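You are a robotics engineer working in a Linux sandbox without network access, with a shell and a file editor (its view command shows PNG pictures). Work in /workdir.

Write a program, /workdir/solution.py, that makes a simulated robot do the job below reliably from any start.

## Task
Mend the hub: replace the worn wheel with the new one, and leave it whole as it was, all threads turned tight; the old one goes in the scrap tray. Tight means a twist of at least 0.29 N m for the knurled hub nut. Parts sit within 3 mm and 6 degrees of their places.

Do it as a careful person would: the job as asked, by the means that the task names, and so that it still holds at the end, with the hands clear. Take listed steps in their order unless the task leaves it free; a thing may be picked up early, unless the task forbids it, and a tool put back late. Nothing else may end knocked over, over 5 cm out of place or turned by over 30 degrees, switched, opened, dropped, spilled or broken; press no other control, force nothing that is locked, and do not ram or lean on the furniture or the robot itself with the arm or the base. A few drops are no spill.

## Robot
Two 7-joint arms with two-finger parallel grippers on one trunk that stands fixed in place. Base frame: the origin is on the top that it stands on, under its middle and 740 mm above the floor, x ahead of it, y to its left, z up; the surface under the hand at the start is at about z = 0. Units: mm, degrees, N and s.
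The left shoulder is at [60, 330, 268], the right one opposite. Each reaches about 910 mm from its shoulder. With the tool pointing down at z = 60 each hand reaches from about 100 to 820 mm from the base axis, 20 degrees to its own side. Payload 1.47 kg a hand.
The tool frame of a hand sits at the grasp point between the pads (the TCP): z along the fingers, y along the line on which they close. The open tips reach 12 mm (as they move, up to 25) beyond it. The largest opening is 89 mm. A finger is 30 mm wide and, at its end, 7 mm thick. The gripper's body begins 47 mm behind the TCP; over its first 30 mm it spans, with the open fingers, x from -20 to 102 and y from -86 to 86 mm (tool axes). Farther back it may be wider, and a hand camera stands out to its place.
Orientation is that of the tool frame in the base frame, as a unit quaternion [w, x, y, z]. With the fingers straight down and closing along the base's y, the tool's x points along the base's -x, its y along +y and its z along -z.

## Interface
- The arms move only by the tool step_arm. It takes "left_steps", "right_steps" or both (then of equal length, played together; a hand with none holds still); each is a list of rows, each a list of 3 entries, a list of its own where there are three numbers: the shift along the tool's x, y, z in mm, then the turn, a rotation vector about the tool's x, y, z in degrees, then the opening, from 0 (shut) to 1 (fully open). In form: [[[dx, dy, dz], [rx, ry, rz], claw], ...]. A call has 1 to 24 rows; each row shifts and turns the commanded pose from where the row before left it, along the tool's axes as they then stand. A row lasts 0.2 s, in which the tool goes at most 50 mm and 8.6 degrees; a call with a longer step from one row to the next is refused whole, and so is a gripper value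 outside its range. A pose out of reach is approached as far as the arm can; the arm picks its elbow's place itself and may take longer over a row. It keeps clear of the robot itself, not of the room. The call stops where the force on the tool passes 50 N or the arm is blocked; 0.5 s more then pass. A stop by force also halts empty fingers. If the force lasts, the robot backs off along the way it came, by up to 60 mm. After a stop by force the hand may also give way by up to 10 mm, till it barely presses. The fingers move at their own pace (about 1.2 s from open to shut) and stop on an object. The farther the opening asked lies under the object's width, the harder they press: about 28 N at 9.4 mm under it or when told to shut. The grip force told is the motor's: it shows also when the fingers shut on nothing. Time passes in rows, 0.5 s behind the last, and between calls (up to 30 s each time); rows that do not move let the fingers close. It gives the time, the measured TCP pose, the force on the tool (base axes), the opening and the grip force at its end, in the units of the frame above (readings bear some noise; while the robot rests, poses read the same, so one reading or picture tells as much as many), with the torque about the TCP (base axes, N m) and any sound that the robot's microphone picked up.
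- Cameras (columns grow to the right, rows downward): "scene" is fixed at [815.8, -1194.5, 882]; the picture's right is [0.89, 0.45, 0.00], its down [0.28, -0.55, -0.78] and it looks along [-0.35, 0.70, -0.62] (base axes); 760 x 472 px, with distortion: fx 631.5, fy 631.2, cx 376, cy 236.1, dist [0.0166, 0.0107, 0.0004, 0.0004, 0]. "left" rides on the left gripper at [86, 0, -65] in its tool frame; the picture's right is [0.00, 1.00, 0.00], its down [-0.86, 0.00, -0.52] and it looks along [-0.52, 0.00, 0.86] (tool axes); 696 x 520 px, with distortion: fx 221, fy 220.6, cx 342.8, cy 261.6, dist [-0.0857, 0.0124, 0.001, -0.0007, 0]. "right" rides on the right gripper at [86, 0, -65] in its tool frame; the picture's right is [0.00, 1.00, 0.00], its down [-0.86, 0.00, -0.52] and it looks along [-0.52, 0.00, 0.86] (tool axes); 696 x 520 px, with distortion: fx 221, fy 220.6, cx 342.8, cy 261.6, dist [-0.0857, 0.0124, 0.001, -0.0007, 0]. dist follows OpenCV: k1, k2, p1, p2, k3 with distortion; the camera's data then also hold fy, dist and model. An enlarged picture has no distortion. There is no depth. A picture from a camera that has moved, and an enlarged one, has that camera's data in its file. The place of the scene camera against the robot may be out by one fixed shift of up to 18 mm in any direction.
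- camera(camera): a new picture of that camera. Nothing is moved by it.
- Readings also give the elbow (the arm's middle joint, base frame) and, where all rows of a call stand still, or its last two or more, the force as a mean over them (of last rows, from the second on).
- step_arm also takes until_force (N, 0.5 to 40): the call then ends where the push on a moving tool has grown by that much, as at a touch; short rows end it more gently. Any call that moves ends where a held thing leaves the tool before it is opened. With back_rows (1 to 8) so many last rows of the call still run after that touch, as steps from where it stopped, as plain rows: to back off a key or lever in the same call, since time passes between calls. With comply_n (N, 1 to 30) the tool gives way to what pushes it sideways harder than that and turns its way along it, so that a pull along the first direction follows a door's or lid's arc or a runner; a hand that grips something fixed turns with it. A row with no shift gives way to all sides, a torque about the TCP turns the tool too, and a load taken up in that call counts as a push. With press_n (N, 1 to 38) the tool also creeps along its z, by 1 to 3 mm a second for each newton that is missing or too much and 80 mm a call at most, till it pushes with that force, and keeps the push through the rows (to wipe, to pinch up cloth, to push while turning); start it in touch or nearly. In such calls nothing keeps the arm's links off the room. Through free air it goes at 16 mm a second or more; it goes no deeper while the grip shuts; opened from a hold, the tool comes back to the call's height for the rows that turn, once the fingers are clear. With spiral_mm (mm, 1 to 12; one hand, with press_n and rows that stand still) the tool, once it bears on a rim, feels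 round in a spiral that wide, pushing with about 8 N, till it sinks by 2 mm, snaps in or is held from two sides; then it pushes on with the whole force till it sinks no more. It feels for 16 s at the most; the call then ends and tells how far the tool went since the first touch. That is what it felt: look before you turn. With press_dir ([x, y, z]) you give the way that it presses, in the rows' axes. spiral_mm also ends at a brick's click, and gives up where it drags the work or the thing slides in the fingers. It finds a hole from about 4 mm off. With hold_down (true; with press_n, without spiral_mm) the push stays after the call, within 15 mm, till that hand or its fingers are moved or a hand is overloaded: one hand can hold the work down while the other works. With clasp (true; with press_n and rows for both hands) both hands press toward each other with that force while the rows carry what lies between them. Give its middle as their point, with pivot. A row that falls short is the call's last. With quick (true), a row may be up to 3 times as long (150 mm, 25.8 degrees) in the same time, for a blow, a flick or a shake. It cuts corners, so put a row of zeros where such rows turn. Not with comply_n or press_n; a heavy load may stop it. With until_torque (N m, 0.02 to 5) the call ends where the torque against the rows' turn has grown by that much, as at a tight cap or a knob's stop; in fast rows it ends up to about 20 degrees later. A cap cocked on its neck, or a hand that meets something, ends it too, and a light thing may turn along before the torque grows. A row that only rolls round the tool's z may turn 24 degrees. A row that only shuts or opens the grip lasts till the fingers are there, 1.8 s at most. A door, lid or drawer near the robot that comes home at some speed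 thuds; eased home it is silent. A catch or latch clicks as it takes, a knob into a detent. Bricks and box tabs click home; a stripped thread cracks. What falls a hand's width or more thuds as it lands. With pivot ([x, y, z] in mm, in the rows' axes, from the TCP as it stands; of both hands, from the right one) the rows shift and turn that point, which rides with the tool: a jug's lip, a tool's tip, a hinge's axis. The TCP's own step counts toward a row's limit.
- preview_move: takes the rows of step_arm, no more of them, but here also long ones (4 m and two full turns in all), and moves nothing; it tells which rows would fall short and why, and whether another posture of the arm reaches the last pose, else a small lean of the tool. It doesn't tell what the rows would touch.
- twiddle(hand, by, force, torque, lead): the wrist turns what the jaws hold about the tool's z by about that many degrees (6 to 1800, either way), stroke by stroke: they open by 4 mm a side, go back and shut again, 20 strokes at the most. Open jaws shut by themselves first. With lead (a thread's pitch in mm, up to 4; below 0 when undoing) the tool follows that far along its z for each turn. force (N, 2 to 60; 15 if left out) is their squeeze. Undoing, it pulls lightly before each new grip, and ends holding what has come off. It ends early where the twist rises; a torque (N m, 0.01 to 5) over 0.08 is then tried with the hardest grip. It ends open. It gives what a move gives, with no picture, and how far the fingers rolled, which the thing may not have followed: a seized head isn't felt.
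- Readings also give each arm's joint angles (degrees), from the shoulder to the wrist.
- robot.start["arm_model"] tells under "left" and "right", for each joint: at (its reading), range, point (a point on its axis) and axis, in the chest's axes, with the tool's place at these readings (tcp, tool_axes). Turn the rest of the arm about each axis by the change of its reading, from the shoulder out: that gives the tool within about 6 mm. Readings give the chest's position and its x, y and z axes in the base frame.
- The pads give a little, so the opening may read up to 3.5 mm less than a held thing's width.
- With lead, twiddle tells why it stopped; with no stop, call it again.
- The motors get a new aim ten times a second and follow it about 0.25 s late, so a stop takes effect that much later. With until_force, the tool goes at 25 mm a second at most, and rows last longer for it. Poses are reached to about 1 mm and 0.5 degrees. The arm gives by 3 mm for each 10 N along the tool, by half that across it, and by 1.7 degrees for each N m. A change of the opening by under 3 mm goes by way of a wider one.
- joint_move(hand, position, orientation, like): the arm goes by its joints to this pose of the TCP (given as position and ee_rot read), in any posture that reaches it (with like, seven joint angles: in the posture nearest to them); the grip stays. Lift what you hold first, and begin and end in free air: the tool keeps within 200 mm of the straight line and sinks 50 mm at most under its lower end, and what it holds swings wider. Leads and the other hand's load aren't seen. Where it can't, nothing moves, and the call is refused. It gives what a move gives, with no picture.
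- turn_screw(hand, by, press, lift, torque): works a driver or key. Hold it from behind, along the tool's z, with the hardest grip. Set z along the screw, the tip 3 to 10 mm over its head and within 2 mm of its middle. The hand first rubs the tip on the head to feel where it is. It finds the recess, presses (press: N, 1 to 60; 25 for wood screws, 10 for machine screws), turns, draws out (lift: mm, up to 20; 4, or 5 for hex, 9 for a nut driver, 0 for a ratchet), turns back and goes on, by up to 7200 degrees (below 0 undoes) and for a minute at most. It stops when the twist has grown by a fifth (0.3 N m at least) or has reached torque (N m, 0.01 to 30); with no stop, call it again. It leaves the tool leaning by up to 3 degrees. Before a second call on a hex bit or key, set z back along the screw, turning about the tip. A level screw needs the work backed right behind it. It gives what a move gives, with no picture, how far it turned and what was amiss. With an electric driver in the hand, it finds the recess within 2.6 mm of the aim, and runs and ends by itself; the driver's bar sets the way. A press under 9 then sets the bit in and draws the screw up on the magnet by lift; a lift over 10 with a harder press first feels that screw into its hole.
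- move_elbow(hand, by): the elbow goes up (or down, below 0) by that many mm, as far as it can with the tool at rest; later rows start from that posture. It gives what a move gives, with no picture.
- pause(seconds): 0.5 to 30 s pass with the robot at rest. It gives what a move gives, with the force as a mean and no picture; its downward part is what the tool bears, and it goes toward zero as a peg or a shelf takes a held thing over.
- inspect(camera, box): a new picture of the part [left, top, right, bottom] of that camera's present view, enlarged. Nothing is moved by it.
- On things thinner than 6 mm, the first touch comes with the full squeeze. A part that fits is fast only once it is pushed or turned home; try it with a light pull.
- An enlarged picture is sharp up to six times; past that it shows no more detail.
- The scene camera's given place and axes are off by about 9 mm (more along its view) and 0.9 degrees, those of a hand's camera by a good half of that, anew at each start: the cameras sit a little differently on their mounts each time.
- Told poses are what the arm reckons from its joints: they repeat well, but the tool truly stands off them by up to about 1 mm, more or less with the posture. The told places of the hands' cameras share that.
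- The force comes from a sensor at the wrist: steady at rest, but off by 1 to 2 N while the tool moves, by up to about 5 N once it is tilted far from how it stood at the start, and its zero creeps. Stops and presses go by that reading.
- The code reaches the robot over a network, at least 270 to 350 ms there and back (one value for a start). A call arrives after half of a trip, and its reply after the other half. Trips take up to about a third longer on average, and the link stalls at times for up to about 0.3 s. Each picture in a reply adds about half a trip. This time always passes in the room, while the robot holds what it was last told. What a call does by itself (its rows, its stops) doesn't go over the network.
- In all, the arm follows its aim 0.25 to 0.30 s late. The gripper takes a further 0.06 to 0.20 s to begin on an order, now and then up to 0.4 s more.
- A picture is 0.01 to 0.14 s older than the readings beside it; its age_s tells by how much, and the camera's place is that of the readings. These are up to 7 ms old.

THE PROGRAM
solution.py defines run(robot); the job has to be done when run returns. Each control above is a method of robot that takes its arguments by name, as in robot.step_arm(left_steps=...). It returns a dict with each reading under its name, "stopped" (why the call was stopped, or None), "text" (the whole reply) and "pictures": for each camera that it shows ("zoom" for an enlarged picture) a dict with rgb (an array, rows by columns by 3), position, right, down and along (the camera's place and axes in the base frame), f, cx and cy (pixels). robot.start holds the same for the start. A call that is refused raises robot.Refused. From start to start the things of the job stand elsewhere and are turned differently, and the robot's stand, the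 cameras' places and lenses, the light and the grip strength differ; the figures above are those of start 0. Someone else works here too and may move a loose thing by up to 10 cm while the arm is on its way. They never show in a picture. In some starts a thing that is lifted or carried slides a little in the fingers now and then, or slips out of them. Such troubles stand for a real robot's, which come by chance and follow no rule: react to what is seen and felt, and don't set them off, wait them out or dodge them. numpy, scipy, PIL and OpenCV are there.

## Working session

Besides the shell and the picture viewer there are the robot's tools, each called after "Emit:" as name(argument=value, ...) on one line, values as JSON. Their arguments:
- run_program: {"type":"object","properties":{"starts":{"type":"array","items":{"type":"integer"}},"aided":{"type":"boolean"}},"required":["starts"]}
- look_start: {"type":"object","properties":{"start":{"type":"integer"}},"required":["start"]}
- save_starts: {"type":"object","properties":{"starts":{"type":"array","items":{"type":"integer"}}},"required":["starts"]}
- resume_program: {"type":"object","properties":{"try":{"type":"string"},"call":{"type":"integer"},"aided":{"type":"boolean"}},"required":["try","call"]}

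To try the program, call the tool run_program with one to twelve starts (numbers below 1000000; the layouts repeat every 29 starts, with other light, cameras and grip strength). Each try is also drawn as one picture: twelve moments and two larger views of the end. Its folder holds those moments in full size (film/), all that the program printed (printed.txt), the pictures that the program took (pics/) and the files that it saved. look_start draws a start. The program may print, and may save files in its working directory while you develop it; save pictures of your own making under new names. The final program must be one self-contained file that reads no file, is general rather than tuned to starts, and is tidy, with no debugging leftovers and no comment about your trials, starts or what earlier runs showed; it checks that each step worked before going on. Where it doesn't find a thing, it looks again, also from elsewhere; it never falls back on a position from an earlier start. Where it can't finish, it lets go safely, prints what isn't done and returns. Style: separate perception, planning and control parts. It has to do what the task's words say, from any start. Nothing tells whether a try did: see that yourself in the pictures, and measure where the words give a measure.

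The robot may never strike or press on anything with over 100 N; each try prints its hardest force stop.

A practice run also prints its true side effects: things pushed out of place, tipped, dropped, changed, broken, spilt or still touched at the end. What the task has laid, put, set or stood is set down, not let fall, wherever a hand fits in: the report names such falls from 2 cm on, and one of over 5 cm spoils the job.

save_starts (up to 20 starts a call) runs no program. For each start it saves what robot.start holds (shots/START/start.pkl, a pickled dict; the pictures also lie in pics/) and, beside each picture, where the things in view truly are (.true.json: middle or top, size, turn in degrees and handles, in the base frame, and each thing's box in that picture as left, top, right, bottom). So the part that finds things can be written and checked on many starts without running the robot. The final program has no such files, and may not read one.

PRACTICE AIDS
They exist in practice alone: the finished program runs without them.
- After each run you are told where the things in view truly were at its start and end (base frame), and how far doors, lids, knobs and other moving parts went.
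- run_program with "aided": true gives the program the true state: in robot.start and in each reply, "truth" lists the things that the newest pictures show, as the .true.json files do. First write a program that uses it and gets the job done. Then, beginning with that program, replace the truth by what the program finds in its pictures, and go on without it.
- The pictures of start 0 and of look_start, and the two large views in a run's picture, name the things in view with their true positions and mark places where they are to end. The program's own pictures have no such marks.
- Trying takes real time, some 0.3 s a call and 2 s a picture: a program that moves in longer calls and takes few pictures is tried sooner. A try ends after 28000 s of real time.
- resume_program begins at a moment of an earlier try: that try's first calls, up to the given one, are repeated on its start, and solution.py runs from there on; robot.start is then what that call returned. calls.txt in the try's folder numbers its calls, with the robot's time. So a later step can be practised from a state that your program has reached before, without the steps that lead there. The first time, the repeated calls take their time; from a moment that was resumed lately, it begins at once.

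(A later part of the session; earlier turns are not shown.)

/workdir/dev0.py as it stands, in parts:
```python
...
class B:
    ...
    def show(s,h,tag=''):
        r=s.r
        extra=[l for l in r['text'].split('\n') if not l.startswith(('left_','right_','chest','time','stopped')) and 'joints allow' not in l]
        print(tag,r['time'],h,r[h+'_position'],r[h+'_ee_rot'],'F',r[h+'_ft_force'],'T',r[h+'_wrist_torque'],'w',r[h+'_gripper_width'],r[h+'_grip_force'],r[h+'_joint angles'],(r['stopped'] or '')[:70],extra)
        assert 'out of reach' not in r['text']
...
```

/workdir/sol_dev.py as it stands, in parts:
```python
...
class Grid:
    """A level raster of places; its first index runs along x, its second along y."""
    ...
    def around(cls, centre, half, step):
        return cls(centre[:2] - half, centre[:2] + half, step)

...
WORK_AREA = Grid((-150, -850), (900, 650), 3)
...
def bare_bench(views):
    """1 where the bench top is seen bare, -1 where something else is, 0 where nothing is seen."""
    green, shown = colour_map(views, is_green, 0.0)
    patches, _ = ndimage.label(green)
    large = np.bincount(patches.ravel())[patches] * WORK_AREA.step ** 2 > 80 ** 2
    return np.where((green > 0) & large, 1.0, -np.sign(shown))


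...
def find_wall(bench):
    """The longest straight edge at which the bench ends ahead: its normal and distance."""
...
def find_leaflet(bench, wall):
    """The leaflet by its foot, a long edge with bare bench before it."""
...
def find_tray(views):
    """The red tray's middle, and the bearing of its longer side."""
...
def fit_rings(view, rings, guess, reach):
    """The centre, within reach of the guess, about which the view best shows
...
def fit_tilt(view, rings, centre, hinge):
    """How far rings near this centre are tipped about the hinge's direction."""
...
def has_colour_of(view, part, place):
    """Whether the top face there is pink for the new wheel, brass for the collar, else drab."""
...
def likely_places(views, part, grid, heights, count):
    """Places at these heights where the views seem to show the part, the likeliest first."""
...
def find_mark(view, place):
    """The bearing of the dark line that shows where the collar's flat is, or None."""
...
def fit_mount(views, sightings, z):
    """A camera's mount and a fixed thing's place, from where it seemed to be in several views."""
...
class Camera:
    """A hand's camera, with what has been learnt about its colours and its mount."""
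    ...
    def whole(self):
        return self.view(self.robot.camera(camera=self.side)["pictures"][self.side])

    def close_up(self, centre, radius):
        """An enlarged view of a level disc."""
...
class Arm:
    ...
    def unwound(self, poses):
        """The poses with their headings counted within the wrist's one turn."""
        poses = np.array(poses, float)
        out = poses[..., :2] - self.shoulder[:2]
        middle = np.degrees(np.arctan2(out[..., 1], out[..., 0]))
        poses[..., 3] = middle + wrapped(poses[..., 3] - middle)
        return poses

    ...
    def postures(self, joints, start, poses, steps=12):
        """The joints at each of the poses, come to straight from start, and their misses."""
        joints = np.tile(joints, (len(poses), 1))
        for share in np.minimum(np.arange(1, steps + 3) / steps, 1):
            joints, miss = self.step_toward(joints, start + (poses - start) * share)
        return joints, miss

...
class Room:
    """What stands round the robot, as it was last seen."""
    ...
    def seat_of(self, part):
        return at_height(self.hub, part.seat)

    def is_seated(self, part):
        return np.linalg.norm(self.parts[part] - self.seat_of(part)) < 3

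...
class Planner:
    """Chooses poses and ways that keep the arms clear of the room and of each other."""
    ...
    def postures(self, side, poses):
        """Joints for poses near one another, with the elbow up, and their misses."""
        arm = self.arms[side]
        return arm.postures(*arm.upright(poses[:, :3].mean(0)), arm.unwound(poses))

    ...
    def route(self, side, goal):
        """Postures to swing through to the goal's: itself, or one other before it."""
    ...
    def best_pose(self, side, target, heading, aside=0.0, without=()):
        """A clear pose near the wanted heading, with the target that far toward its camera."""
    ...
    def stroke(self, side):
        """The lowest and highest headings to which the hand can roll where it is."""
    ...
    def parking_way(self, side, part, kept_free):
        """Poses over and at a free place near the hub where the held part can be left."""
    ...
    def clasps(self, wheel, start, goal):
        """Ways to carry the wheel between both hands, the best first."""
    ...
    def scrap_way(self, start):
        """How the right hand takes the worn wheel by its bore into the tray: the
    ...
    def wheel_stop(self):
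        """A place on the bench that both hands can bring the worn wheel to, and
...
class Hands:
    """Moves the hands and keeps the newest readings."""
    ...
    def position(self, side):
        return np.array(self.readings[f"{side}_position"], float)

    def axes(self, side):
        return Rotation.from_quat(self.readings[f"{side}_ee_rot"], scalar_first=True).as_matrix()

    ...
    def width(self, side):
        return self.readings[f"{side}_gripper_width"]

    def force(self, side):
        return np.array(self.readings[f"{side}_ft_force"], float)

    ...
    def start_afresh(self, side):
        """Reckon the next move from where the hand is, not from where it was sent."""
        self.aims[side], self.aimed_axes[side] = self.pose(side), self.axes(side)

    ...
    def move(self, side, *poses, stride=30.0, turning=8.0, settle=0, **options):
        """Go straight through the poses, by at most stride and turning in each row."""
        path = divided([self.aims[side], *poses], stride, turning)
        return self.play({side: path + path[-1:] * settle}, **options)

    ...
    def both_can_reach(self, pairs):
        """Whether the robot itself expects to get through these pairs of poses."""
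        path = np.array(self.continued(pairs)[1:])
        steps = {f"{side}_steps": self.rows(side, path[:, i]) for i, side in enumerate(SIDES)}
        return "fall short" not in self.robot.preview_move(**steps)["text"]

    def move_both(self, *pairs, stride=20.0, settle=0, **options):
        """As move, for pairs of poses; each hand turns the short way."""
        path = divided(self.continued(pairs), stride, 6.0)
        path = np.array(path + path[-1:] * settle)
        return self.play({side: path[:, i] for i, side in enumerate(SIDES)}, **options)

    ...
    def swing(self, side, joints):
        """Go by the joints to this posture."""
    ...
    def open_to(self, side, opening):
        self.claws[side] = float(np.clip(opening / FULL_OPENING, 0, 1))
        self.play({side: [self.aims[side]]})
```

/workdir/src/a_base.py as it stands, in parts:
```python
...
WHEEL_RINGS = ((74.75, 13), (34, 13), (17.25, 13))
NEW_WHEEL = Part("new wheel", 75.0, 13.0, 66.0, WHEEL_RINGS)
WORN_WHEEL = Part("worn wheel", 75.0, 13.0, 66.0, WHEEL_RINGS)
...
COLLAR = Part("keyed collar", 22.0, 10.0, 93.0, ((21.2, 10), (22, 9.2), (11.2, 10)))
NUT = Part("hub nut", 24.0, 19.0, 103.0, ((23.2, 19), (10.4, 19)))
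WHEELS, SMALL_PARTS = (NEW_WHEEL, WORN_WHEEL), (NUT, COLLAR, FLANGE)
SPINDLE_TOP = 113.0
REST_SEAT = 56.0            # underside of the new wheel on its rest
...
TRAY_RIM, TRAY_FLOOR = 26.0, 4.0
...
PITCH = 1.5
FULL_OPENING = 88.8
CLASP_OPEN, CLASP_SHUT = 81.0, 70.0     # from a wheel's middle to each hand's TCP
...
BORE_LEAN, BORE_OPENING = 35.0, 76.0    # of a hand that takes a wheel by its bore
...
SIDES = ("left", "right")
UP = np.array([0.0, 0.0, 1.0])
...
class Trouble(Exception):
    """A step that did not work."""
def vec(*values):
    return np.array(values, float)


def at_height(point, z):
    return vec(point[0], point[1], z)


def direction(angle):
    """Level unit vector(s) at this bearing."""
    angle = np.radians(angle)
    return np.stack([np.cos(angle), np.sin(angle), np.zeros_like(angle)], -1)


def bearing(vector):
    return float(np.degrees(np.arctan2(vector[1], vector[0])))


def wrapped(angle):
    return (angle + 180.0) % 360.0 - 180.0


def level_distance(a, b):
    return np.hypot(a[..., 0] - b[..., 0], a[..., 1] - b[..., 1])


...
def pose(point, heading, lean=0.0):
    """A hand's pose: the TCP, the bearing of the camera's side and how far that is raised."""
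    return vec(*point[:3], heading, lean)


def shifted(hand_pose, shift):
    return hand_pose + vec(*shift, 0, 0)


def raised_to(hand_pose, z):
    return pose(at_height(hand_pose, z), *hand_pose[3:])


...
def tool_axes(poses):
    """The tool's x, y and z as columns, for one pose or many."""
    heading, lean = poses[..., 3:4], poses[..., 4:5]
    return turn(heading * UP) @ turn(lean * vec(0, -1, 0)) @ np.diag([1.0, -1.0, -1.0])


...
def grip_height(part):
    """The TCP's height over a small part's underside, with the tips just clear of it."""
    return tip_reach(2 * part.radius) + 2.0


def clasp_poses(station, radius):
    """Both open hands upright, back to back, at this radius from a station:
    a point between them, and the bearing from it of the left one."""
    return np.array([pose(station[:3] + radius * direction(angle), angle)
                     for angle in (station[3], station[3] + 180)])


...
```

```bash
cd /workdir && cat > src/h_job.py <<'E'


# =============================================================================
# The job
# =============================================================================

class Job:
    """The steps of the wheel change. Each begins by looking, so each can be tried again."""

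    WORKER = "left"                 # the hand that has the most room at the hub
    LOOKOUTS = {"left": vec(270, -20, 430), "right": vec(330, -400, 430)}
    WAITING = {"left": pose(vec(270, 40, 400), -50), "right": pose(vec(300, -500, 400), -35)}
    OVER_ALL = 172.0                # a TCP this high passes over the hub with what it holds
    TIGHT = 0.29

    def __init__(self, robot):
        self.hands, self.room = Hands(robot), Room()
        self.planner = Planner(self.room, self.hands)
        self.cameras = {side: Camera(robot, side, self.hands) for side in SIDES}
        self.hub_by = {}            # the hub's axis as each arm reckons it
        self.sighting_error = {}    # of each small part when it is seen in the fingers
        self.flat = None            # the bearing of the spindle's flat
        self.held = None
        self.wheel_stop = None

    # ---- getting about ------------------------------------------------------

    def travel(self, side, target, joints=None):
        """Bring an empty hand to the pose: straight if it is near, else by the joints."""
        self.hands.start_afresh(side)
        gap = np.abs(self.hands.pose(side) - target)
        if joints is None and gap.max() < 0.7:
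            return
        if joints is None and gap[:3].max() < 60 and gap[3:].max() < 20:
            self.hands.move(side, target, settle=1)
            return
        if joints is None:
            joints = self.planner.postures(side, target[None])[0][0]
        for posture in self.planner.route(side, joints):
            self.hands.swing(side, posture)

    def stand_by(self, side):
        if np.abs(self.hands.pose(side) - self.WAITING[side]).max() > 10:
            self.travel(side, self.WAITING[side])

    def make_room_for(self, side):
        self.stand_by(SIDES[side == "left"])

    def easy_heading(self, side, place):
        return bearing(place - self.hands.arms[side].shoulder)

    # ---- looking ------------------------------------------------------------

    def look_round(self):
        """See the bench from both hands, and bring the room up to date."""
        views = []
        for side in SIDES:
            self.hands.move(side, raised_to(self.hands.aims[side], self.LOOKOUTS[side][2]))
            for heading in (-170, -90, 0):
                self.travel(side, pose(self.LOOKOUTS[side], heading))
                views.append(self.cameras[side].whole())
        room = self.room
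        room.bench = bare_bench(views)
        room.wall = find_wall(room.bench)
        room.leaflet = find_leaflet(room.bench, room.wall)
        room.tray = find_tray(views)
        if room.tray is None:
            raise Trouble("the scrap tray isn't to be seen")
        return views

    def survey(self):
        views = self.look_round()
        found = {}
        for wheel, z in ((WORN_WHEEL, WORN_WHEEL.seat), (NEW_WHEEL, REST_SEAT)):
            found[wheel] = likely_places(views, wheel, WORK_AREA, [z], 3)
            if not found[wheel]:
                raise Trouble(f"the {wheel.name} isn't to be seen")
        self.room.rest = self.room.parts[NEW_WHEEL] = found[NEW_WHEEL][0]
        self.set_hub(found[WORN_WHEEL][0])
        for side in ("right", "left"):
            self.calibrate(side)
        self.wheel_stop = self.planner.wheel_stop()

    def set_hub(self, place):
        self.room.hub = at_height(place, 0.0)
        for part in (WORN_WHEEL, *SMALL_PARTS):
            self.room.parts[part] = self.room.seat_of(part)

    def calibrate(self, side):
        """Learn the camera's mount and the hub's place by seeing its wheel from four sides."""
        camera, seat = self.cameras[side], self.room.seat_of(WORN_WHEEL)
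        camera.mount = np.zeros(6)
        views, sightings = [], []
        self.make_room_for(side)
        for angle, z, aside in ((135, 200, 30), (45, 310, 60), (-45, 200, 60), (-135, 310, 30)):
            self.travel(side, self.planner.best_pose(
                side, at_height(seat, z), self.easy_heading(side, seat) + angle, aside))
            views.append(camera.close_up(seat, WORN_WHEEL.radius + 22))
            sighting, share = fit_rings(views[-1], WHEEL_RINGS[:1], seat, 25)
            if share < 0.5:
                raise Trouble("the hub isn't where it seemed to be")
            sightings.append(sighting)
        mount, self.hub_by[side], misfit = fit_mount(views, sightings, WORN_WHEEL.seat)
        if misfit > 3:
            raise Trouble("the views of the hub don't agree")
        camera.mount = mount
        self.set_hub(self.hub_by[side])

    def sight(self, side, part, guess, reach=15):
        """Where the hand's camera now sees the part, near the guess, or None; and the view."""
        view = self.cameras[side].close_up(guess + part.height * UP, part.radius + reach)
        place, share = fit_rings(view, part.rings, guess, reach)
        return place if share > 0.45 and has_colour_of(view, part, place) else None, view

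    def look_at(self, side, part, guess):
        """Go over the guess and sight the part there."""
        wheel = part in WHEELS
        above = at_height(guess, max(self.OVER_ALL, guess[2] + (140 if wheel else 70)))
        heading = self.easy_heading(side, guess if wheel else self.room.hub)
        self.make_room_for(side)
        self.travel(side, self.planner.best_pose(side, above, heading, 45 if wheel else 0))
        place, view = self.sight(side, part, guess)
        if place is not None and abs(place[2] - guess[2]) < 2.5:
            ray = place + part.height * UP - view.position
            place = place + ray * (guess[2] - place[2]) / ray[2]
        return place

    def locate(self, side, part):
        """Find the part where it was last; failing that, wherever it has got to."""
        last = self.room.parts[part]
        place = self.look_at(side, part, last)
        if place is None:
            heights = {0.0, last[2], part.seat} | {
                self.room.parts[wheel][2] + wheel.height for wheel in WHEELS}
            for guess in likely_places(self.look_round(), part, Grid.around(last, 400, 2), heights, 5):
                place = self.look_at(side, part, guess)
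                if place is not None:
                    break
            else:
                raise Trouble(f"the {part.name} isn't to be found")
        self.room.parts[part] = place
        return place

    # ---- the small parts ----------------------------------------------------

    def grip(self, part, squeeze=20.0):
        """Shut the fingers to this much under the part's width, and make sure of it."""
        self.hands.open_to(self.WORKER, 2 * part.radius - squeeze)
        self.check_grip(part)

    def check_grip(self, part):
        if not -4.5 < self.hands.width(self.WORKER) - 2 * part.radius < 2.5:
            self.held = None
            raise Trouble(f"the {part.name} isn't in the fingers")
        self.held = part

    def release(self, part):
        self.hands.open_to(self.WORKER, 2 * part.radius + 14)
        self.held = None

    def rise(self, side):
        """Lift an empty hand straight up, clear of everything, and open it."""
        self.hands.start_afresh(side)
        here = self.hands.aims[side]
        if here[2] < self.OVER_ALL - 2:
            self.hands.move(side, raised_to(here, self.OVER_ALL))
        if self.hands.claws[side] < 1:
            self.hands.open_to(side, FULL_OPENING)

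    def lower(self, side, target, force=4.0):
        """Go down to the pose, slowly at the last; how far above it a touch ended that."""
        near = shifted(target, 8 * UP)
        touched = self.hands.aims[side][2] > near[2] + 3 and self.hands.move(
            side, near, stride=5, until_force=10)
        if not touched:
            self.hands.move(side, target, stride=1.5, until_force=force)
        return self.hands.position(side)[2] - target[2]

    def take_hold(self, part):
        """Find a small part and grip it round its rim."""
        side = self.WORKER
        place = self.locate(side, part)
        if self.room.is_seated(part):
            place = self.room.seat_of(part)
        target = self.planner.best_pose(
            side, place + grip_height(part) * UP, self.hands.pose(side)[3],
            without=[other for other, at in self.room.parts.items()
                     if level_distance(at, place) < other.radius])
        self.travel(side, raised_to(target, self.hands.position(side)[2]))
        self.hands.claws[side] = (2 * part.radius + 18) / FULL_OPENING
        self.hands.move(side, shifted(target, (part.height + 8) * UP), stride=25, settle=1)
        if self.hands.move(side, target, stride=4, until_force=8):
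            raise Trouble(f"the fingers met something at the {part.name}")
        self.grip(part)

    def offset_in_hand(self, part):
        """Where the held part's underside is seen to be in the tool frame, and the view."""
        side = self.WORKER
        place, view = self.sight(side, part, self.hands.position(side) - grip_height(part) * UP, 10)
        if place is None:
            raise Trouble(f"the {part.name} isn't seen lying level in the fingers")
        return (place - self.hands.position(side)) @ self.hands.axes(side), place, view

    def learn_seat(self, part):
        """With the part gripped on the spindle, note how it looks from the hand."""
        side = self.WORKER
        offset, place, view = self.offset_in_hand(part)
        true_offset = (self.room.seat_of(part) - self.hands.position(side)) @ self.hands.axes(side)
        self.sighting_error[part] = offset - true_offset
        if part is COLLAR:
            self.flat = find_mark(view, place)
            if self.flat is None:
                raise Trouble("the collar's mark isn't to be seen")

    def lift(self, part):
        side = self.WORKER
        here = self.hands.aims[side]
        if level_distance(here, self.room.hub) < 15:
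            self.hands.move(side, raised_to(here, SPINDLE_TOP + grip_height(part) + 3), stride=5)
        self.hands.move(side, raised_to(here, SPINDLE_TOP + grip_height(part) + 14), stride=20)
        self.check_grip(part)

    def park(self, part):
        """Set the held part down on a free piece of the bench."""
        side = self.WORKER
        over, down = self.planner.parking_way(side, part, self.wheel_stop)
        self.hands.move(side, over, shifted(down, 18 * UP), stride=25)
        self.room.parts[part] = at_height(down, 0.0)
        self.check_grip(part)
        if self.lower(side, shifted(down, -2 * UP)) > 15:
            raise Trouble(f"something lies where the {part.name} was to go")
        self.release(part)
        self.rise(side)

    def take_off(self, part):
        self.take_hold(part)
        if part not in self.sighting_error:
            self.learn_seat(part)
        if part is NUT and level_distance(self.room.parts[NUT], self.room.hub) < 5:
            self.unscrew()
        self.lift(part)
        self.park(part)

    def aim_at_spindle(self, part):
        """Bring the held part over the spindle; the hand's pose for it on its seat."""
        side, hands = self.WORKER, self.hands
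        over = pose(at_height(self.room.hub, hands.aims[side][2]), hands.aims[side][3])
        for _ in range(3):
            over = hands.arms[side].unwound(over)
            hands.move(side, over, stride=25, settle=1)
            self.check_grip(part)
            offset, place, view = self.offset_in_hand(part)
            offset -= self.sighting_error[part]
            tilt = fit_tilt(view, part.rings, place, hands.axes(side)[:, 1])
            if abs(tilt) > 3 or abs(offset[0]) > 8:
                raise Trouble(f"the {part.name} has slid askew in the fingers")
            hands.start_afresh(side)
            heading = hands.aims[side][3]
            if part is COLLAR:
                mark = find_mark(view, place)
                if mark is None:
                    raise Trouble("the collar's mark isn't to be seen")
                heading += wrapped(self.flat - mark)
            seated = pose(self.room.seat_of(part), heading)
            seated = shifted(seated, -tool_axes(seated) @ offset)
            over = raised_to(seated, over[2])
            if np.abs(over - hands.aims[side]).max() < 3:
                return seated
        raise Trouble(f"the {part.name} won't stay still in the fingers")

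    def put_on(self, part):
        side = self.WORKER
        self.take_hold(part)
        self.lift(part)
        seated = self.aim_at_spindle(part)
        mouth = shifted(seated, (SPINDLE_TOP - part.seat) * UP)
        self.hands.move(side, shifted(mouth, 3 * UP), stride=5, settle=1)
        self.room.parts[part] = self.room.seat_of(part)
        if part is NUT:
            self.screw_on(seated)
        else:
            self.hands.move(side, shifted(seated, -1.5 * UP), stride=1.5, until_force=8)
            if self.hands.position(side)[2] - seated[2] > 1.5:
                raise Trouble(f"the {part.name} doesn't go home")
        self.release(part)
        self.rise(side)
        self.locate(side, part)
        if not self.room.is_seated(part):
            raise Trouble(f"the {part.name} isn't on its seat")

    # ---- the thread ---------------------------------------------------------

    def roll_to(self, heading, on_thread=False, turning=23.5, **options):
        """Roll the working hand on the spot, rising and sinking with the thread if asked."""
        here = self.hands.aims[self.WORKER]
        climb = on_thread * PITCH * (heading - here[3]) / 360
        return self.hands.move(self.WORKER, pose(here[:3] + climb * UP, heading),
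                               turning=turning, **options)

    def nut_is_caught(self):
        """Whether the thread holds the nut against a light pull."""
        side, hands = self.WORKER, self.hands
        here = hands.aims[side]
        before = hands.force(side)[2]
        hands.move(side, shifted(here, 3.5 * UP), stride=2, settle=2)
        caught = hands.force(side)[2] < min(before, self.unloaded) - 4.5
        if caught:
            hands.move(side, here)
        return caught

    def unscrew(self):
        low, high = self.planner.stroke(self.WORKER)
        for _ in range(int(8 * 360 / max(high - low, 90))):
            self.release(NUT)
            self.roll_to(low, settle=2)
            self.unloaded = self.hands.force(self.WORKER)[2]
            self.grip(NUT)
            self.roll_to(high, on_thread=True)
            if not self.nut_is_caught():
                return
        raise Trouble("the nut doesn't come off")

    def screw_on(self, seated):
        raise SystemExit

    # ---- the wheels ---------------------------------------------------------

    def reach_for_clasp(self, clasp):
        """Bring both hands over the wheel; whether the robot agrees to the whole way."""
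        pair = clasp_poses(clasp.stations[1], CLASP_OPEN)
        for side in SIDES:
            self.stand_by(side)
        for side, target in zip(SIDES, pair):
            arm = self.hands.arms[side]
            target = arm.unwound(target)
            above = raised_to(target, self.OVER_ALL)
            self.travel(side, above, arm.postures(clasp.joints[side], target, above[None])[0][0])
        ends = [clasp_poses(clasp.stations[i], CLASP_OPEN) for i in (0, -1, -2)]
        way = [clasp_poses(station, CLASP_SHUT) for station in clasp.stations]
        return self.hands.both_can_reach(ends[:1] + way + ends[1:])

    def squeeze(self, station):
        """The force with which the hands press on what is between them."""
        forces = [self.hands.force(side) - self.idle_forces[side] for side in SIDES]
        return (forces[0] - forces[1]) @ direction(station[3]) / 2

    def carry_wheel(self, wheel, goal):
        hands = self.hands
        start = self.room.parts[wheel]
        for clasp in self.planner.clasps(wheel, start, goal)[:12:3]:
            if self.reach_for_clasp(clasp):
                break
        else:
            raise Trouble(f"the hands find no way with the {wheel.name}")
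        first, last = clasp.stations[[0, -1]]
        up = vec(0, 0, 1, 0)
        hands.move_both(clasp_poses(first + 22 * up, CLASP_OPEN))
        if hands.move_both(clasp_poses(first, CLASP_OPEN), stride=4, settle=3, until_force=8):
            raise Trouble(f"the fingers met something at the {wheel.name}")
        self.idle_forces = {side: hands.force(side) for side in SIDES}
        radius, trim = CLASP_SHUT + 1.5, np.zeros((2, 5))
        for _ in range(3):
            hands.move_both(clasp_poses(first, radius) + trim, stride=2.5, settle=3)
            trim[:, 2] += [first[2] - hands.position(side)[2] for side in SIDES]
            radius -= np.clip((16 - self.squeeze(first)) / 3.5, -2, 2.5)
        if self.squeeze(first) < 8:
            raise Trouble(f"the {wheel.name} isn't between the hands")
        self.held = wheel
        hands.move_both(clasp_poses(first + 15 * up, radius) + trim, stride=2.5, settle=3)
        hands.move_both(clasp_poses(clasp.stations[1], radius) + trim, stride=8, settle=3)
        hands.move_both(*[clasp_poses(station, radius) + trim for station in clasp.stations[2:-1]],
                        settle=3)
        trim[:, 2] += [clasp.stations[-2, 2] - hands.position(side)[2] for side in SIDES]
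        trim[:, :2] += last[:2] - np.mean([hands.position(side) for side in SIDES], 0)[:2]
        self.room.parts[wheel] = goal
        hands.move_both(clasp_poses(last + 16 * up, radius) + trim, stride=10, settle=3)
        trim[:, :2] += last[:2] - np.mean([hands.position(side) for side in SIDES], 0)[:2]
        hands.move_both(clasp_poses(last + 14 * up, radius) + trim,
                        clasp_poses(last + 0.5 * up, radius) + trim, stride=1.5, settle=3)
        hands.move_both(clasp_poses(last + 1.0 * up, CLASP_OPEN), stride=2.5)
        self.held = None
        hands.move_both(clasp_poses(np.r_[at_height(last, self.OVER_ALL), last[3]], CLASP_OPEN))
        self.part_hands()

    def part_hands(self):
        try:
            self.stand_by("right")
        except Trouble:
            self.stand_by("left")
            self.stand_by("right")

    def take_off_wheel(self):
        self.room.parts[WORN_WHEEL] = np.mean(list(self.hub_by.values()), 0)
        self.carry_wheel(WORN_WHEEL, self.wheel_stop)

    def scrap_wheel(self):
        side, hands = "right", self.hands
        at_wheel, lifted, over_tray, in_tray = self.planner.scrap_way(self.locate(side, WORN_WHEEL))[1]
        self.travel(side, raised_to(at_wheel, self.OVER_ALL))
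        hands.claws[side] = BORE_OPENING / FULL_OPENING
        hands.move(side, shifted(at_wheel, 22 * UP), stride=25, settle=1)
        if self.lower(side, at_wheel, 6) > 3:
            raise Trouble("the finger doesn't go into the worn wheel's bore")
        hands.open_to(side, 0)
        hands.move(side, shifted(at_wheel, 15 * UP), stride=3, settle=2)
        hands.move(side, lifted, over_tray, shifted(in_tray, 16 * UP), stride=15, settle=2)
        self.lower(side, in_tray)
        hands.open_to(side, BORE_OPENING - 4)
        hands.move(side, shifted(hands.aims[side], 25 * UP), stride=5, settle=2)
        self.rise(side)
        self.room.parts[WORN_WHEEL] = at_height(self.room.tray.place, TRAY_FLOOR)
        self.locate(side, WORN_WHEEL)

    def fit_wheel(self):
        self.locate(self.WORKER, NEW_WHEEL)
        self.carry_wheel(NEW_WHEEL, np.mean(list(self.hub_by.values()), 0))
        self.locate(self.WORKER, NEW_WHEEL)
        if not self.room.is_seated(NEW_WHEEL):
            raise Trouble("the new wheel isn't on its seat")


def run(robot):
    job = Job(robot)
    job.survey()
    for part in SMALL_PARTS:
        job.take_off(part)
    job.take_off_wheel()
    job.scrap_wheel()
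    job.fit_wheel()
    for part in SMALL_PARTS[::-1]:
        job.put_on(part)
E
cat > src/z_log.py <<'E'


# ---- development only: logging wrapper ----
import pickle as _pickle, re as _re
_log = open("log.txt", "w", buffering=1)
np.set_printoptions(precision=1, suppress=True, linewidth=220)
def LOG(*a): print(*a, file=_log)
class _Proxy:
    def __init__(s, robot): s.r = robot; s.start = robot.start; s.Refused = robot.Refused; s.n = 0
    def __getattr__(s, name):
        def call(**kw):
            s.n += 1
            r = getattr(s.r, name)(**kw)
            if name in ("camera", "inspect"): return r
            sides = [h for h in SIDES if h + "_steps" in kw or kw.get("hand") == h]
            opt = {k: v for k, v in kw.items() if k.startswith(("until", "press", "spiral", "comply"))}
            extra = [l[:150] for l in r["text"].split("\n") if l and not l.startswith(("left_", "right_", "chest", "time", "stopped", "head pan", "hardest press", "stops so far"))]
            line = f"{s.n} {r.get('time','')} {name[:4]}"
            for h in sides:
                if h + "_position" not in r: continue
                x = Rotation.from_quat(r[h + "_ee_rot"], scalar_first=True).as_matrix()[:, 0]
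                line += f" {h[0]}{np.array(r[h+'_position'])} h{bearing(x):.1f} F{np.array(r.get(h+'_mean force', r[h+'_ft_force']))} T{r[h+'_wrist_torque'][2]} w{r[h+'_gripper_width']}"
            LOG(_re.sub(r" +", " ", line).replace("[ ", "["), *([opt] if opt else []), (r["stopped"] or "")[:90], *extra)
            return r
        return call
def _trace(owner, name, show=lambda r: ""):
    f = getattr(owner, name) if not isinstance(owner, dict) else owner[name]
    def g(*a, **k):
        tag = " ".join(x.name if isinstance(x, Part) else x for x in a if isinstance(x, (Part, str)))
        if show is None:
            LOG("==", name, tag); j = a[0]
            _pickle.dump({k: v for k, v in j.__dict__.items() if k in ("hub_by", "flat", "wheel_stop")} | {"err": {p.name: v for p, v in j.sighting_error.items()}, "parts": {p.name: v for p, v in j.room.parts.items()},
              "room": {k: ((v.place, v.angle) if isinstance(v, Placed) else v) for k, v in j.room.__dict__.items() if k != "parts"}, "mount": {h: c.mount for h, c in j.cameras.items()}, "bal": {h: c.balance for h, c in j.cameras.items()}}, open(f"state{j.hands.robot.n}.pkl", "wb"))
        try: r = f(*a, **k)
        except Trouble as e: LOG("  !!", name, tag, e); raise
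        if show is not None: LOG("  ->", name, tag, show(r))
        return r
    if isinstance(owner, dict): owner[name] = g
    else: setattr(owner, name, g)
for _n in ("take_off", "put_on", "take_off_wheel", "scrap_wheel", "fit_wheel", "screw_on", "let_go"):
    if hasattr(Job, _n): _trace(Job, _n, None)
_trace(globals(), "fit_rings", lambda r: f"{r[0]} {r[1]:.2f}")
for _n in ("fit_tilt", "find_mark", "fit_mount", "find_tray", "find_leaflet", "find_wall", "likely_places"): _trace(globals(), _n, str)
_trace(Job, "locate", str)
_run = run
def run(robot): _run(_Proxy(robot))
E
cat > mk.sh <<'E'
#!/bin/bash
cd /workdir; cat src/a_base.py src/b_see.py src/b_see2.py src/b_see3.py src/c_arm.py src/d_room.py src/e_plan.py src/g_ctl.py src/h_job.py > sol_dev.py
[ "$1" = log ] && cat sol_dev.py src/z_log.py > solution.py
[ "$1" = final ] && cp sol_dev.py solution.py
python3 -m pyflakes sol_dev.py 2>/dev/null; true
E
./mk.sh log
```

```text
(no output)
```

Emit:
run_program(starts=[0], aided=true)

```text
start 0: the program crashed; ended at 127 s after 63 calls; force stops 0; side effects: wh nut is still touched; picture: runs/013_start0/film.png
truly, at the start (base frame, mm): new wheel middle [151.0, -47.0, 63.0], turned -10.0 degrees; outer flange middle [308.0, -202.0, 86.0], turned -45.0 degrees; keyed collar middle [308.0, -202.0, 98.0], turned -45.0 degrees; knurled hub nut middle [308.0, -202.0, 113.0], turned -45.0 degrees; worn wheel middle [308.0, -202.0, 73.0], turned -45.0 degrees; scrap top [513.0, -462.0, 4.0], turned -24.0 degrees; scrap tray middle [513.0, -462.0, 13.0], turned -24.0 degrees; wheel rest middle [151.0, -47.0, 33.0], turned -10.0 degrees; leaflet middle [573.0, -105.0, 133.0], turned -41.0 degrees
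truly, at the end (base frame, mm): new wheel middle [151.0, -47.0, 63.0], turned -10.0 degrees; outer flange middle [308.0, -202.0, 86.0], turned -45.0 degrees; keyed collar middle [308.0, -202.0, 98.0], turned -45.0 degrees; knurled hub nut middle [308.0, -202.0, 118.0], turned -104.0 degrees; worn wheel middle [308.0, -202.0, 73.0], turned -45.0 degrees; scrap top [513.0, -462.0, 4.0], turned -24.0 degrees; wheel rest middle [151.0, -47.0, 33.0], turned -10.0 degrees; leaflet middle [573.0, -105.0, 133.0], turned -41.0 degrees; scrap tray middle [513.0, -462.0, 13.0], turned -24.0 degrees
Traceback (most recent call last):
  File "solution.py", line 1481, in run
    def run(robot): _run(_Proxy(robot))
                    ~~~~^^^^^^^^^^^^^^^
  File "solution.py", line 1430, in run
    job.take_off(part)
    ~~~~~~~~~~~~^^^^^^
  File "solution.py", line 1469, in g
    try: r = f(*a, **k)
             ~^^^^^^^^^
  File "solution.py", line 1246, in take_off
    self.park(part)
    ~~~~~~~~~^^^^^^
  File "solution.py", line 1230, in park
    over, down = self.planner.parking_way(side, part, self.wheel_stop)
                 ~~~~~~~~~~~~~~~~~~~~~~~~^^^^^^^^^^^^^^^^^^^^^^^^^^^^^
  File "solution.py", line 785, in parking_way
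    raise Trouble(f"no free place for the {part.name}")
<run_path>.Trouble: no free place for the hub nut
```

```bash
cd /workdir; cat runs/013_start0/log.txt | cut -c1-220; wc -l src/*.py
```

```text
1 1.2 step l[317. -45.8 430. ] h179.9 F[0.1 -0.2 0.2] T0.02 w88.8  left joints allow a turn about the tool's z of: [50.0, -300.0]
2 2.6 step l[269.8 -20.2 430. ] h-169.9 F[-0.1 -0.2 0.3] T0.0 w88.8  left joints allow a turn about the tool's z of: [60.0, -290.0]
4 5.8 join l[270. -20.1 430.1] h-89.8 F[0.1 -0.1 0. ] T0.0 w88.8 
6 9.1 join l[269.6 -20.3 429.7] h0.1 F[0.1 0.1 0.2] T0.01 w88.8 
8 11.1 step r[375.3 -527.7 429.3] h179.9 F[-0.1 0. 0.2] T0.0 w88.8  right joints allow a turn about the tool's z of: [40.0, -330.0]
9 12.6 join r[330. -399.7 430.1] h-170.1 F[0. -0.1 0.4] T0.0 w88.8 
11 15.4 join r[329.8 -400.4 429.8] h-90.2 F[-0.2 0.2 -0.1] T0.0 w88.8 
13 18.5 join r[329.7 -399.9 429.9] h-0.1 F[-0.2 0.1 0.3] T0.0 w88.8 
  -> find_wall  (array([0.7, 0.7, 0. ]), np.float64(524.2210542854099))
  -> find_leaflet  Placed(place=array([ 507., -175.,    0.]), angle=49.0)
  -> find_tray  Placed(place=array([ 507., -457.,    0.]), angle=-24.0)
  -> likely_places worn wheel [array([ 309., -199.,   66.]), array([ 810., -298.,   66.]), array([ 525., -136.,   66.])]
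  -> likely_places new wheel [array([153., -49.,  56.]), array([ 609., -229.,   56.]), array([ 459., -397.,   56.])]
15 24.1 join l[269.7 39.8 400.2] h-50.1 F[0.1 -0.2 0.5] T0.02 w88.8 
16 27.4 join r[337.5 -207.8 200. ] h162.8 F[-0.1 0. 0.1] T0.01 w88.8 
  -> fit_rings  [ 313.8 -200.6   55.8] 1.00
18 30.8 join r[291.3 -256.3 310.2] h72.8 F[-0.3 0. -0.1] T-0.01 w88.8 
  -> fit_rings  [ 308.4 -205.9   55.9] 1.00
20 34.5 join r[251.7 -181.8 199.7] h-17.2 F[-0.2 0.4 0.3] T0.0 w88.8 
  -> fit_rings  [ 303. -200.   56.] 1.00
22 37.9 join r[318.2 -170.7 310.2] h-107.2 F[-0.1 0.1 0.4] T-0.01 w88.8 
  -> fit_rings  [ 309.  -195.    56.8] 1.00
  -> fit_mount  (array([ -1.5,   0.9, -11. ,   0.1,   0.1,  -0.2]), array([ 308.6, -200.3,   66. ]), 0.628949200324701)
24 42.3 join r[299.9 -500.8 400.1] h-35.2 F[-0.1 0.1 0.2] T-0.01 w88.8 
25 45.9 join l[298.6 -228.9 199.6] h70.3 F[0.2 -0.1 0.4] T0.0 w88.8 
  -> fit_rings  [ 307.6 -208.    56.2] 1.00
27 49.5 join l[252.6 -179.9 310.3] h-19.9 F[0. -0.1 0.2] T0.0 w88.8 
  -> fit_rings  [ 302.1 -201.7   57.3] 1.00
29 53.3 join l[328.8 -143.4 199.8] h-110.0 F[0.1 -0.3 0.5] T0.01 w88.8 
  -> fit_rings  [ 308.2 -195.1   56.8] 1.00
31 56.8 join l[337.1 -210.8 309.4] h160.0 F[-0.1 -0.1 0.3] T0.0 w88.8 
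  -> fit_rings  [ 313.8 -201.5   56.8] 1.00
  -> fit_mount  (array([ -1.5,  -1.4, -11.3,  -0.3,  -0.1,  -0.1]), array([ 307.9, -201.6,   66. ]), 0.5775420196700772)
== take_off hub nut
33 63.4 join l[307.8 -202.1 172.7] h-65.1 F[-0.5 0.2 0.2] T0.01 w88.8 
  -> fit_rings  [ 308.3 -202.3  104.2] 0.98
  -> locate left hub nut [ 307.9 -201.5  103. ]
35 65.3 step l[308.3 -200.6 154.8] h-65.1 F[-0.1 0. 0.3] T-0.01 w66.0  left joints allow a turn about the tool's z of: [200.0, -200.0]
36 67.6 step l[308.1 -201.1 127.8] h-65.1 F[0. -0.1 0.4] T0.01 w66.0 {'until_force': 8}  left joints allow a turn about the tool's z of: [210.0, -200.0]
37 69.2 step l[307.2 -201.4 127.7] h-65.3 F[-0.8 -0.5 0.8] T0.09 w47.2  left joints allow a turn about the tool's z of: [210.0, -200.0]
  -> fit_rings  [ 307.6 -200.4  102.2] 0.91
39 71.5 step l[308.3 -200.8 127.9] h-65.3 F[-0.7 -0.5 0.6] T-0.01 w62.5  left joints allow a turn about the tool's z of: [210.0, -200.0]
40 74.4 step l[308.1 -200.8 127.6] h119.7 F[-0.2 -0.2 0.4] T0.0 w62.5  left joints allow a turn about the tool's z of: [30.0, -360.0]
41 76.1 step l[307.3 -201.2 127.9] h119.7 F[-0.7 -0.5 0.6] T0.03 w46.5  left joints allow a turn about the tool's z of: [30.0, -360.0]
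42 80.0 step l[307.4 -201. 129.3] h104.9 F[-2.4 -0.1 1.5] T0.01 w46.5  left joints allow a turn about the tool's z of: [360.0, -30.0]
43 81.7 step l[307.4 -201.1 129.3] h105.0 F[-1.1 -4.6 -5.2] T-0.05 w46.5  left joints allow a turn about the tool's z of: [360.0, -30.0]
44 82.7 step l[307.4 -201. 129.3] h105.0 F[-3.6 0.6 1.2] T-0.01 w46.5  left joints allow a turn about the tool's z of: [360.0, -30.0]
45 84.7 step l[307.4 -201.1 129.3] h105.2 F[-0.2 0.1 0.1] T0.0 w61.5  left joints allow a turn about the tool's z of: [360.0, -30.0]
46 88.9 step l[308.2 -200.8 129.9] h119.7 F[-0.3 0.1 0.3] T0.0 w61.5  left joints allow a turn about the tool's z of: [30.0, -360.0]
47 90.6 step l[307.4 -201.6 130.4] h119.7 F[-1. -0.5 0.6] T-0.04 w48.0  left joints allow a turn about the tool's z of: [30.0, -360.0]
48 94.5 step l[307.4 -201.4 131.8] h105.3 F[-3.5 -0.7 0.8] T-0.03 w48.0  left joints allow a turn about the tool's z of: [360.0, -30.0]
49 96.1 step l[307.4 -201.4 131.8] h105.3 F[-2. -4.1 -4.5] T0.03 w48.0  left joints allow a turn about the tool's z of: [360.0, -30.0]
50 97.2 step l[307.4 -201.4 131.8] h105.3 F[-3.4 -1.3 0.6] T0.03 w48.0  left joints allow a turn about the tool's z of: [360.0, -30.0]
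51 98.7 step l[308.2 -201. 131.3] h104.8 F[-1.2 -0.4 0.3] T0.0 w62.5  left joints allow a turn about the tool's z of: [360.0, -30.0]
52 103.0 step l[307.5 -200.8 130.7] h120.0 F[-0.3 0.1 0.3] T0.01 w62.0  left joints allow a turn about the tool's z of: [30.0, -360.0]
53 104.6 step l[307.1 -201.1 130.9] h120.0 F[-0.9 -0.2 0.5] T0.0 w46.5  left joints allow a turn about the tool's z of: [30.0, -360.0]
54 108.5 step l[307.3 -201.1 132.5] h104.9 F[-2.8 -0.5 0.4] T-0.03 w46.5  left joints allow a turn about the tool's z of: [360.0, -30.0]
55 110.2 step l[307.3 -201.1 132.5] h105.0 F[-0.8 -4.5 -5.4] T-0.02 w46.5  left joints allow a turn about the tool's z of: [360.0, -30.0]
56 111.3 step l[307.3 -201.1 132.5] h105.1 F[-2.8 -0.9 0.3] T-0.01 w46.5  left joints allow a turn about the tool's z of: [360.0, -30.0]
57 112.8 step l[308. -200.9 132.4] h105.1 F[-1. -0.3 0.2] T0.0 w61.5  left joints allow a turn about the tool's z of: [360.0, -30.0]
58 117.1 step l[308.4 -201.1 132.5] h119.7 F[-0.3 0.3 0.1] T0.01 w61.5  left joints allow a turn about the tool's z of: [30.0, -360.0]
59 118.8 step l[307.4 -201.7 133.1] h119.7 F[-1.4 -0.6 0.4] T-0.01 w48.0  left joints allow a turn about the tool's z of: [30.0, -360.0]
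60 122.6 step l[307.3 -201.8 134.3] h105.0 F[-3. -1.6 -1.1] T-0.05 w48.0  left joints allow a turn about the tool's z of: [360.0, -30.0]
61 124.3 step l[307.3 -201.8 134.3] h105.2 F[-1.8 -4.3 -5.5] T-0.05 w48.0  left joints allow a turn about the tool's z of: [360.0, -30.0]
62 125.3 step l[307.3 -201.8 134.3] h105.2 F[0.2 -8. -12.2] T-0.05 w48.0  left joints allow a turn about the tool's z of: [360.0, -30.0]
63 126.4 step l[307.3 -200.8 135.5] h105.2 F[3.2 -11.6 -22.3] T-0.03 w48.0  left joints allow a turn about the tool's z of: [360.0, -30.0]
  !! take_off hub nut no free place for the hub nut
  161 src/a_base.py
  202 src/b_see.py
  107 src/b_see2.py
   30 src/b_see3.py
  109 src/c_arm.py
   60 src/d_room.py
  203 src/e_plan.py
  132 src/g_ctl.py
  431 src/h_job.py
   46 src/z_log.py
 1481 total
```

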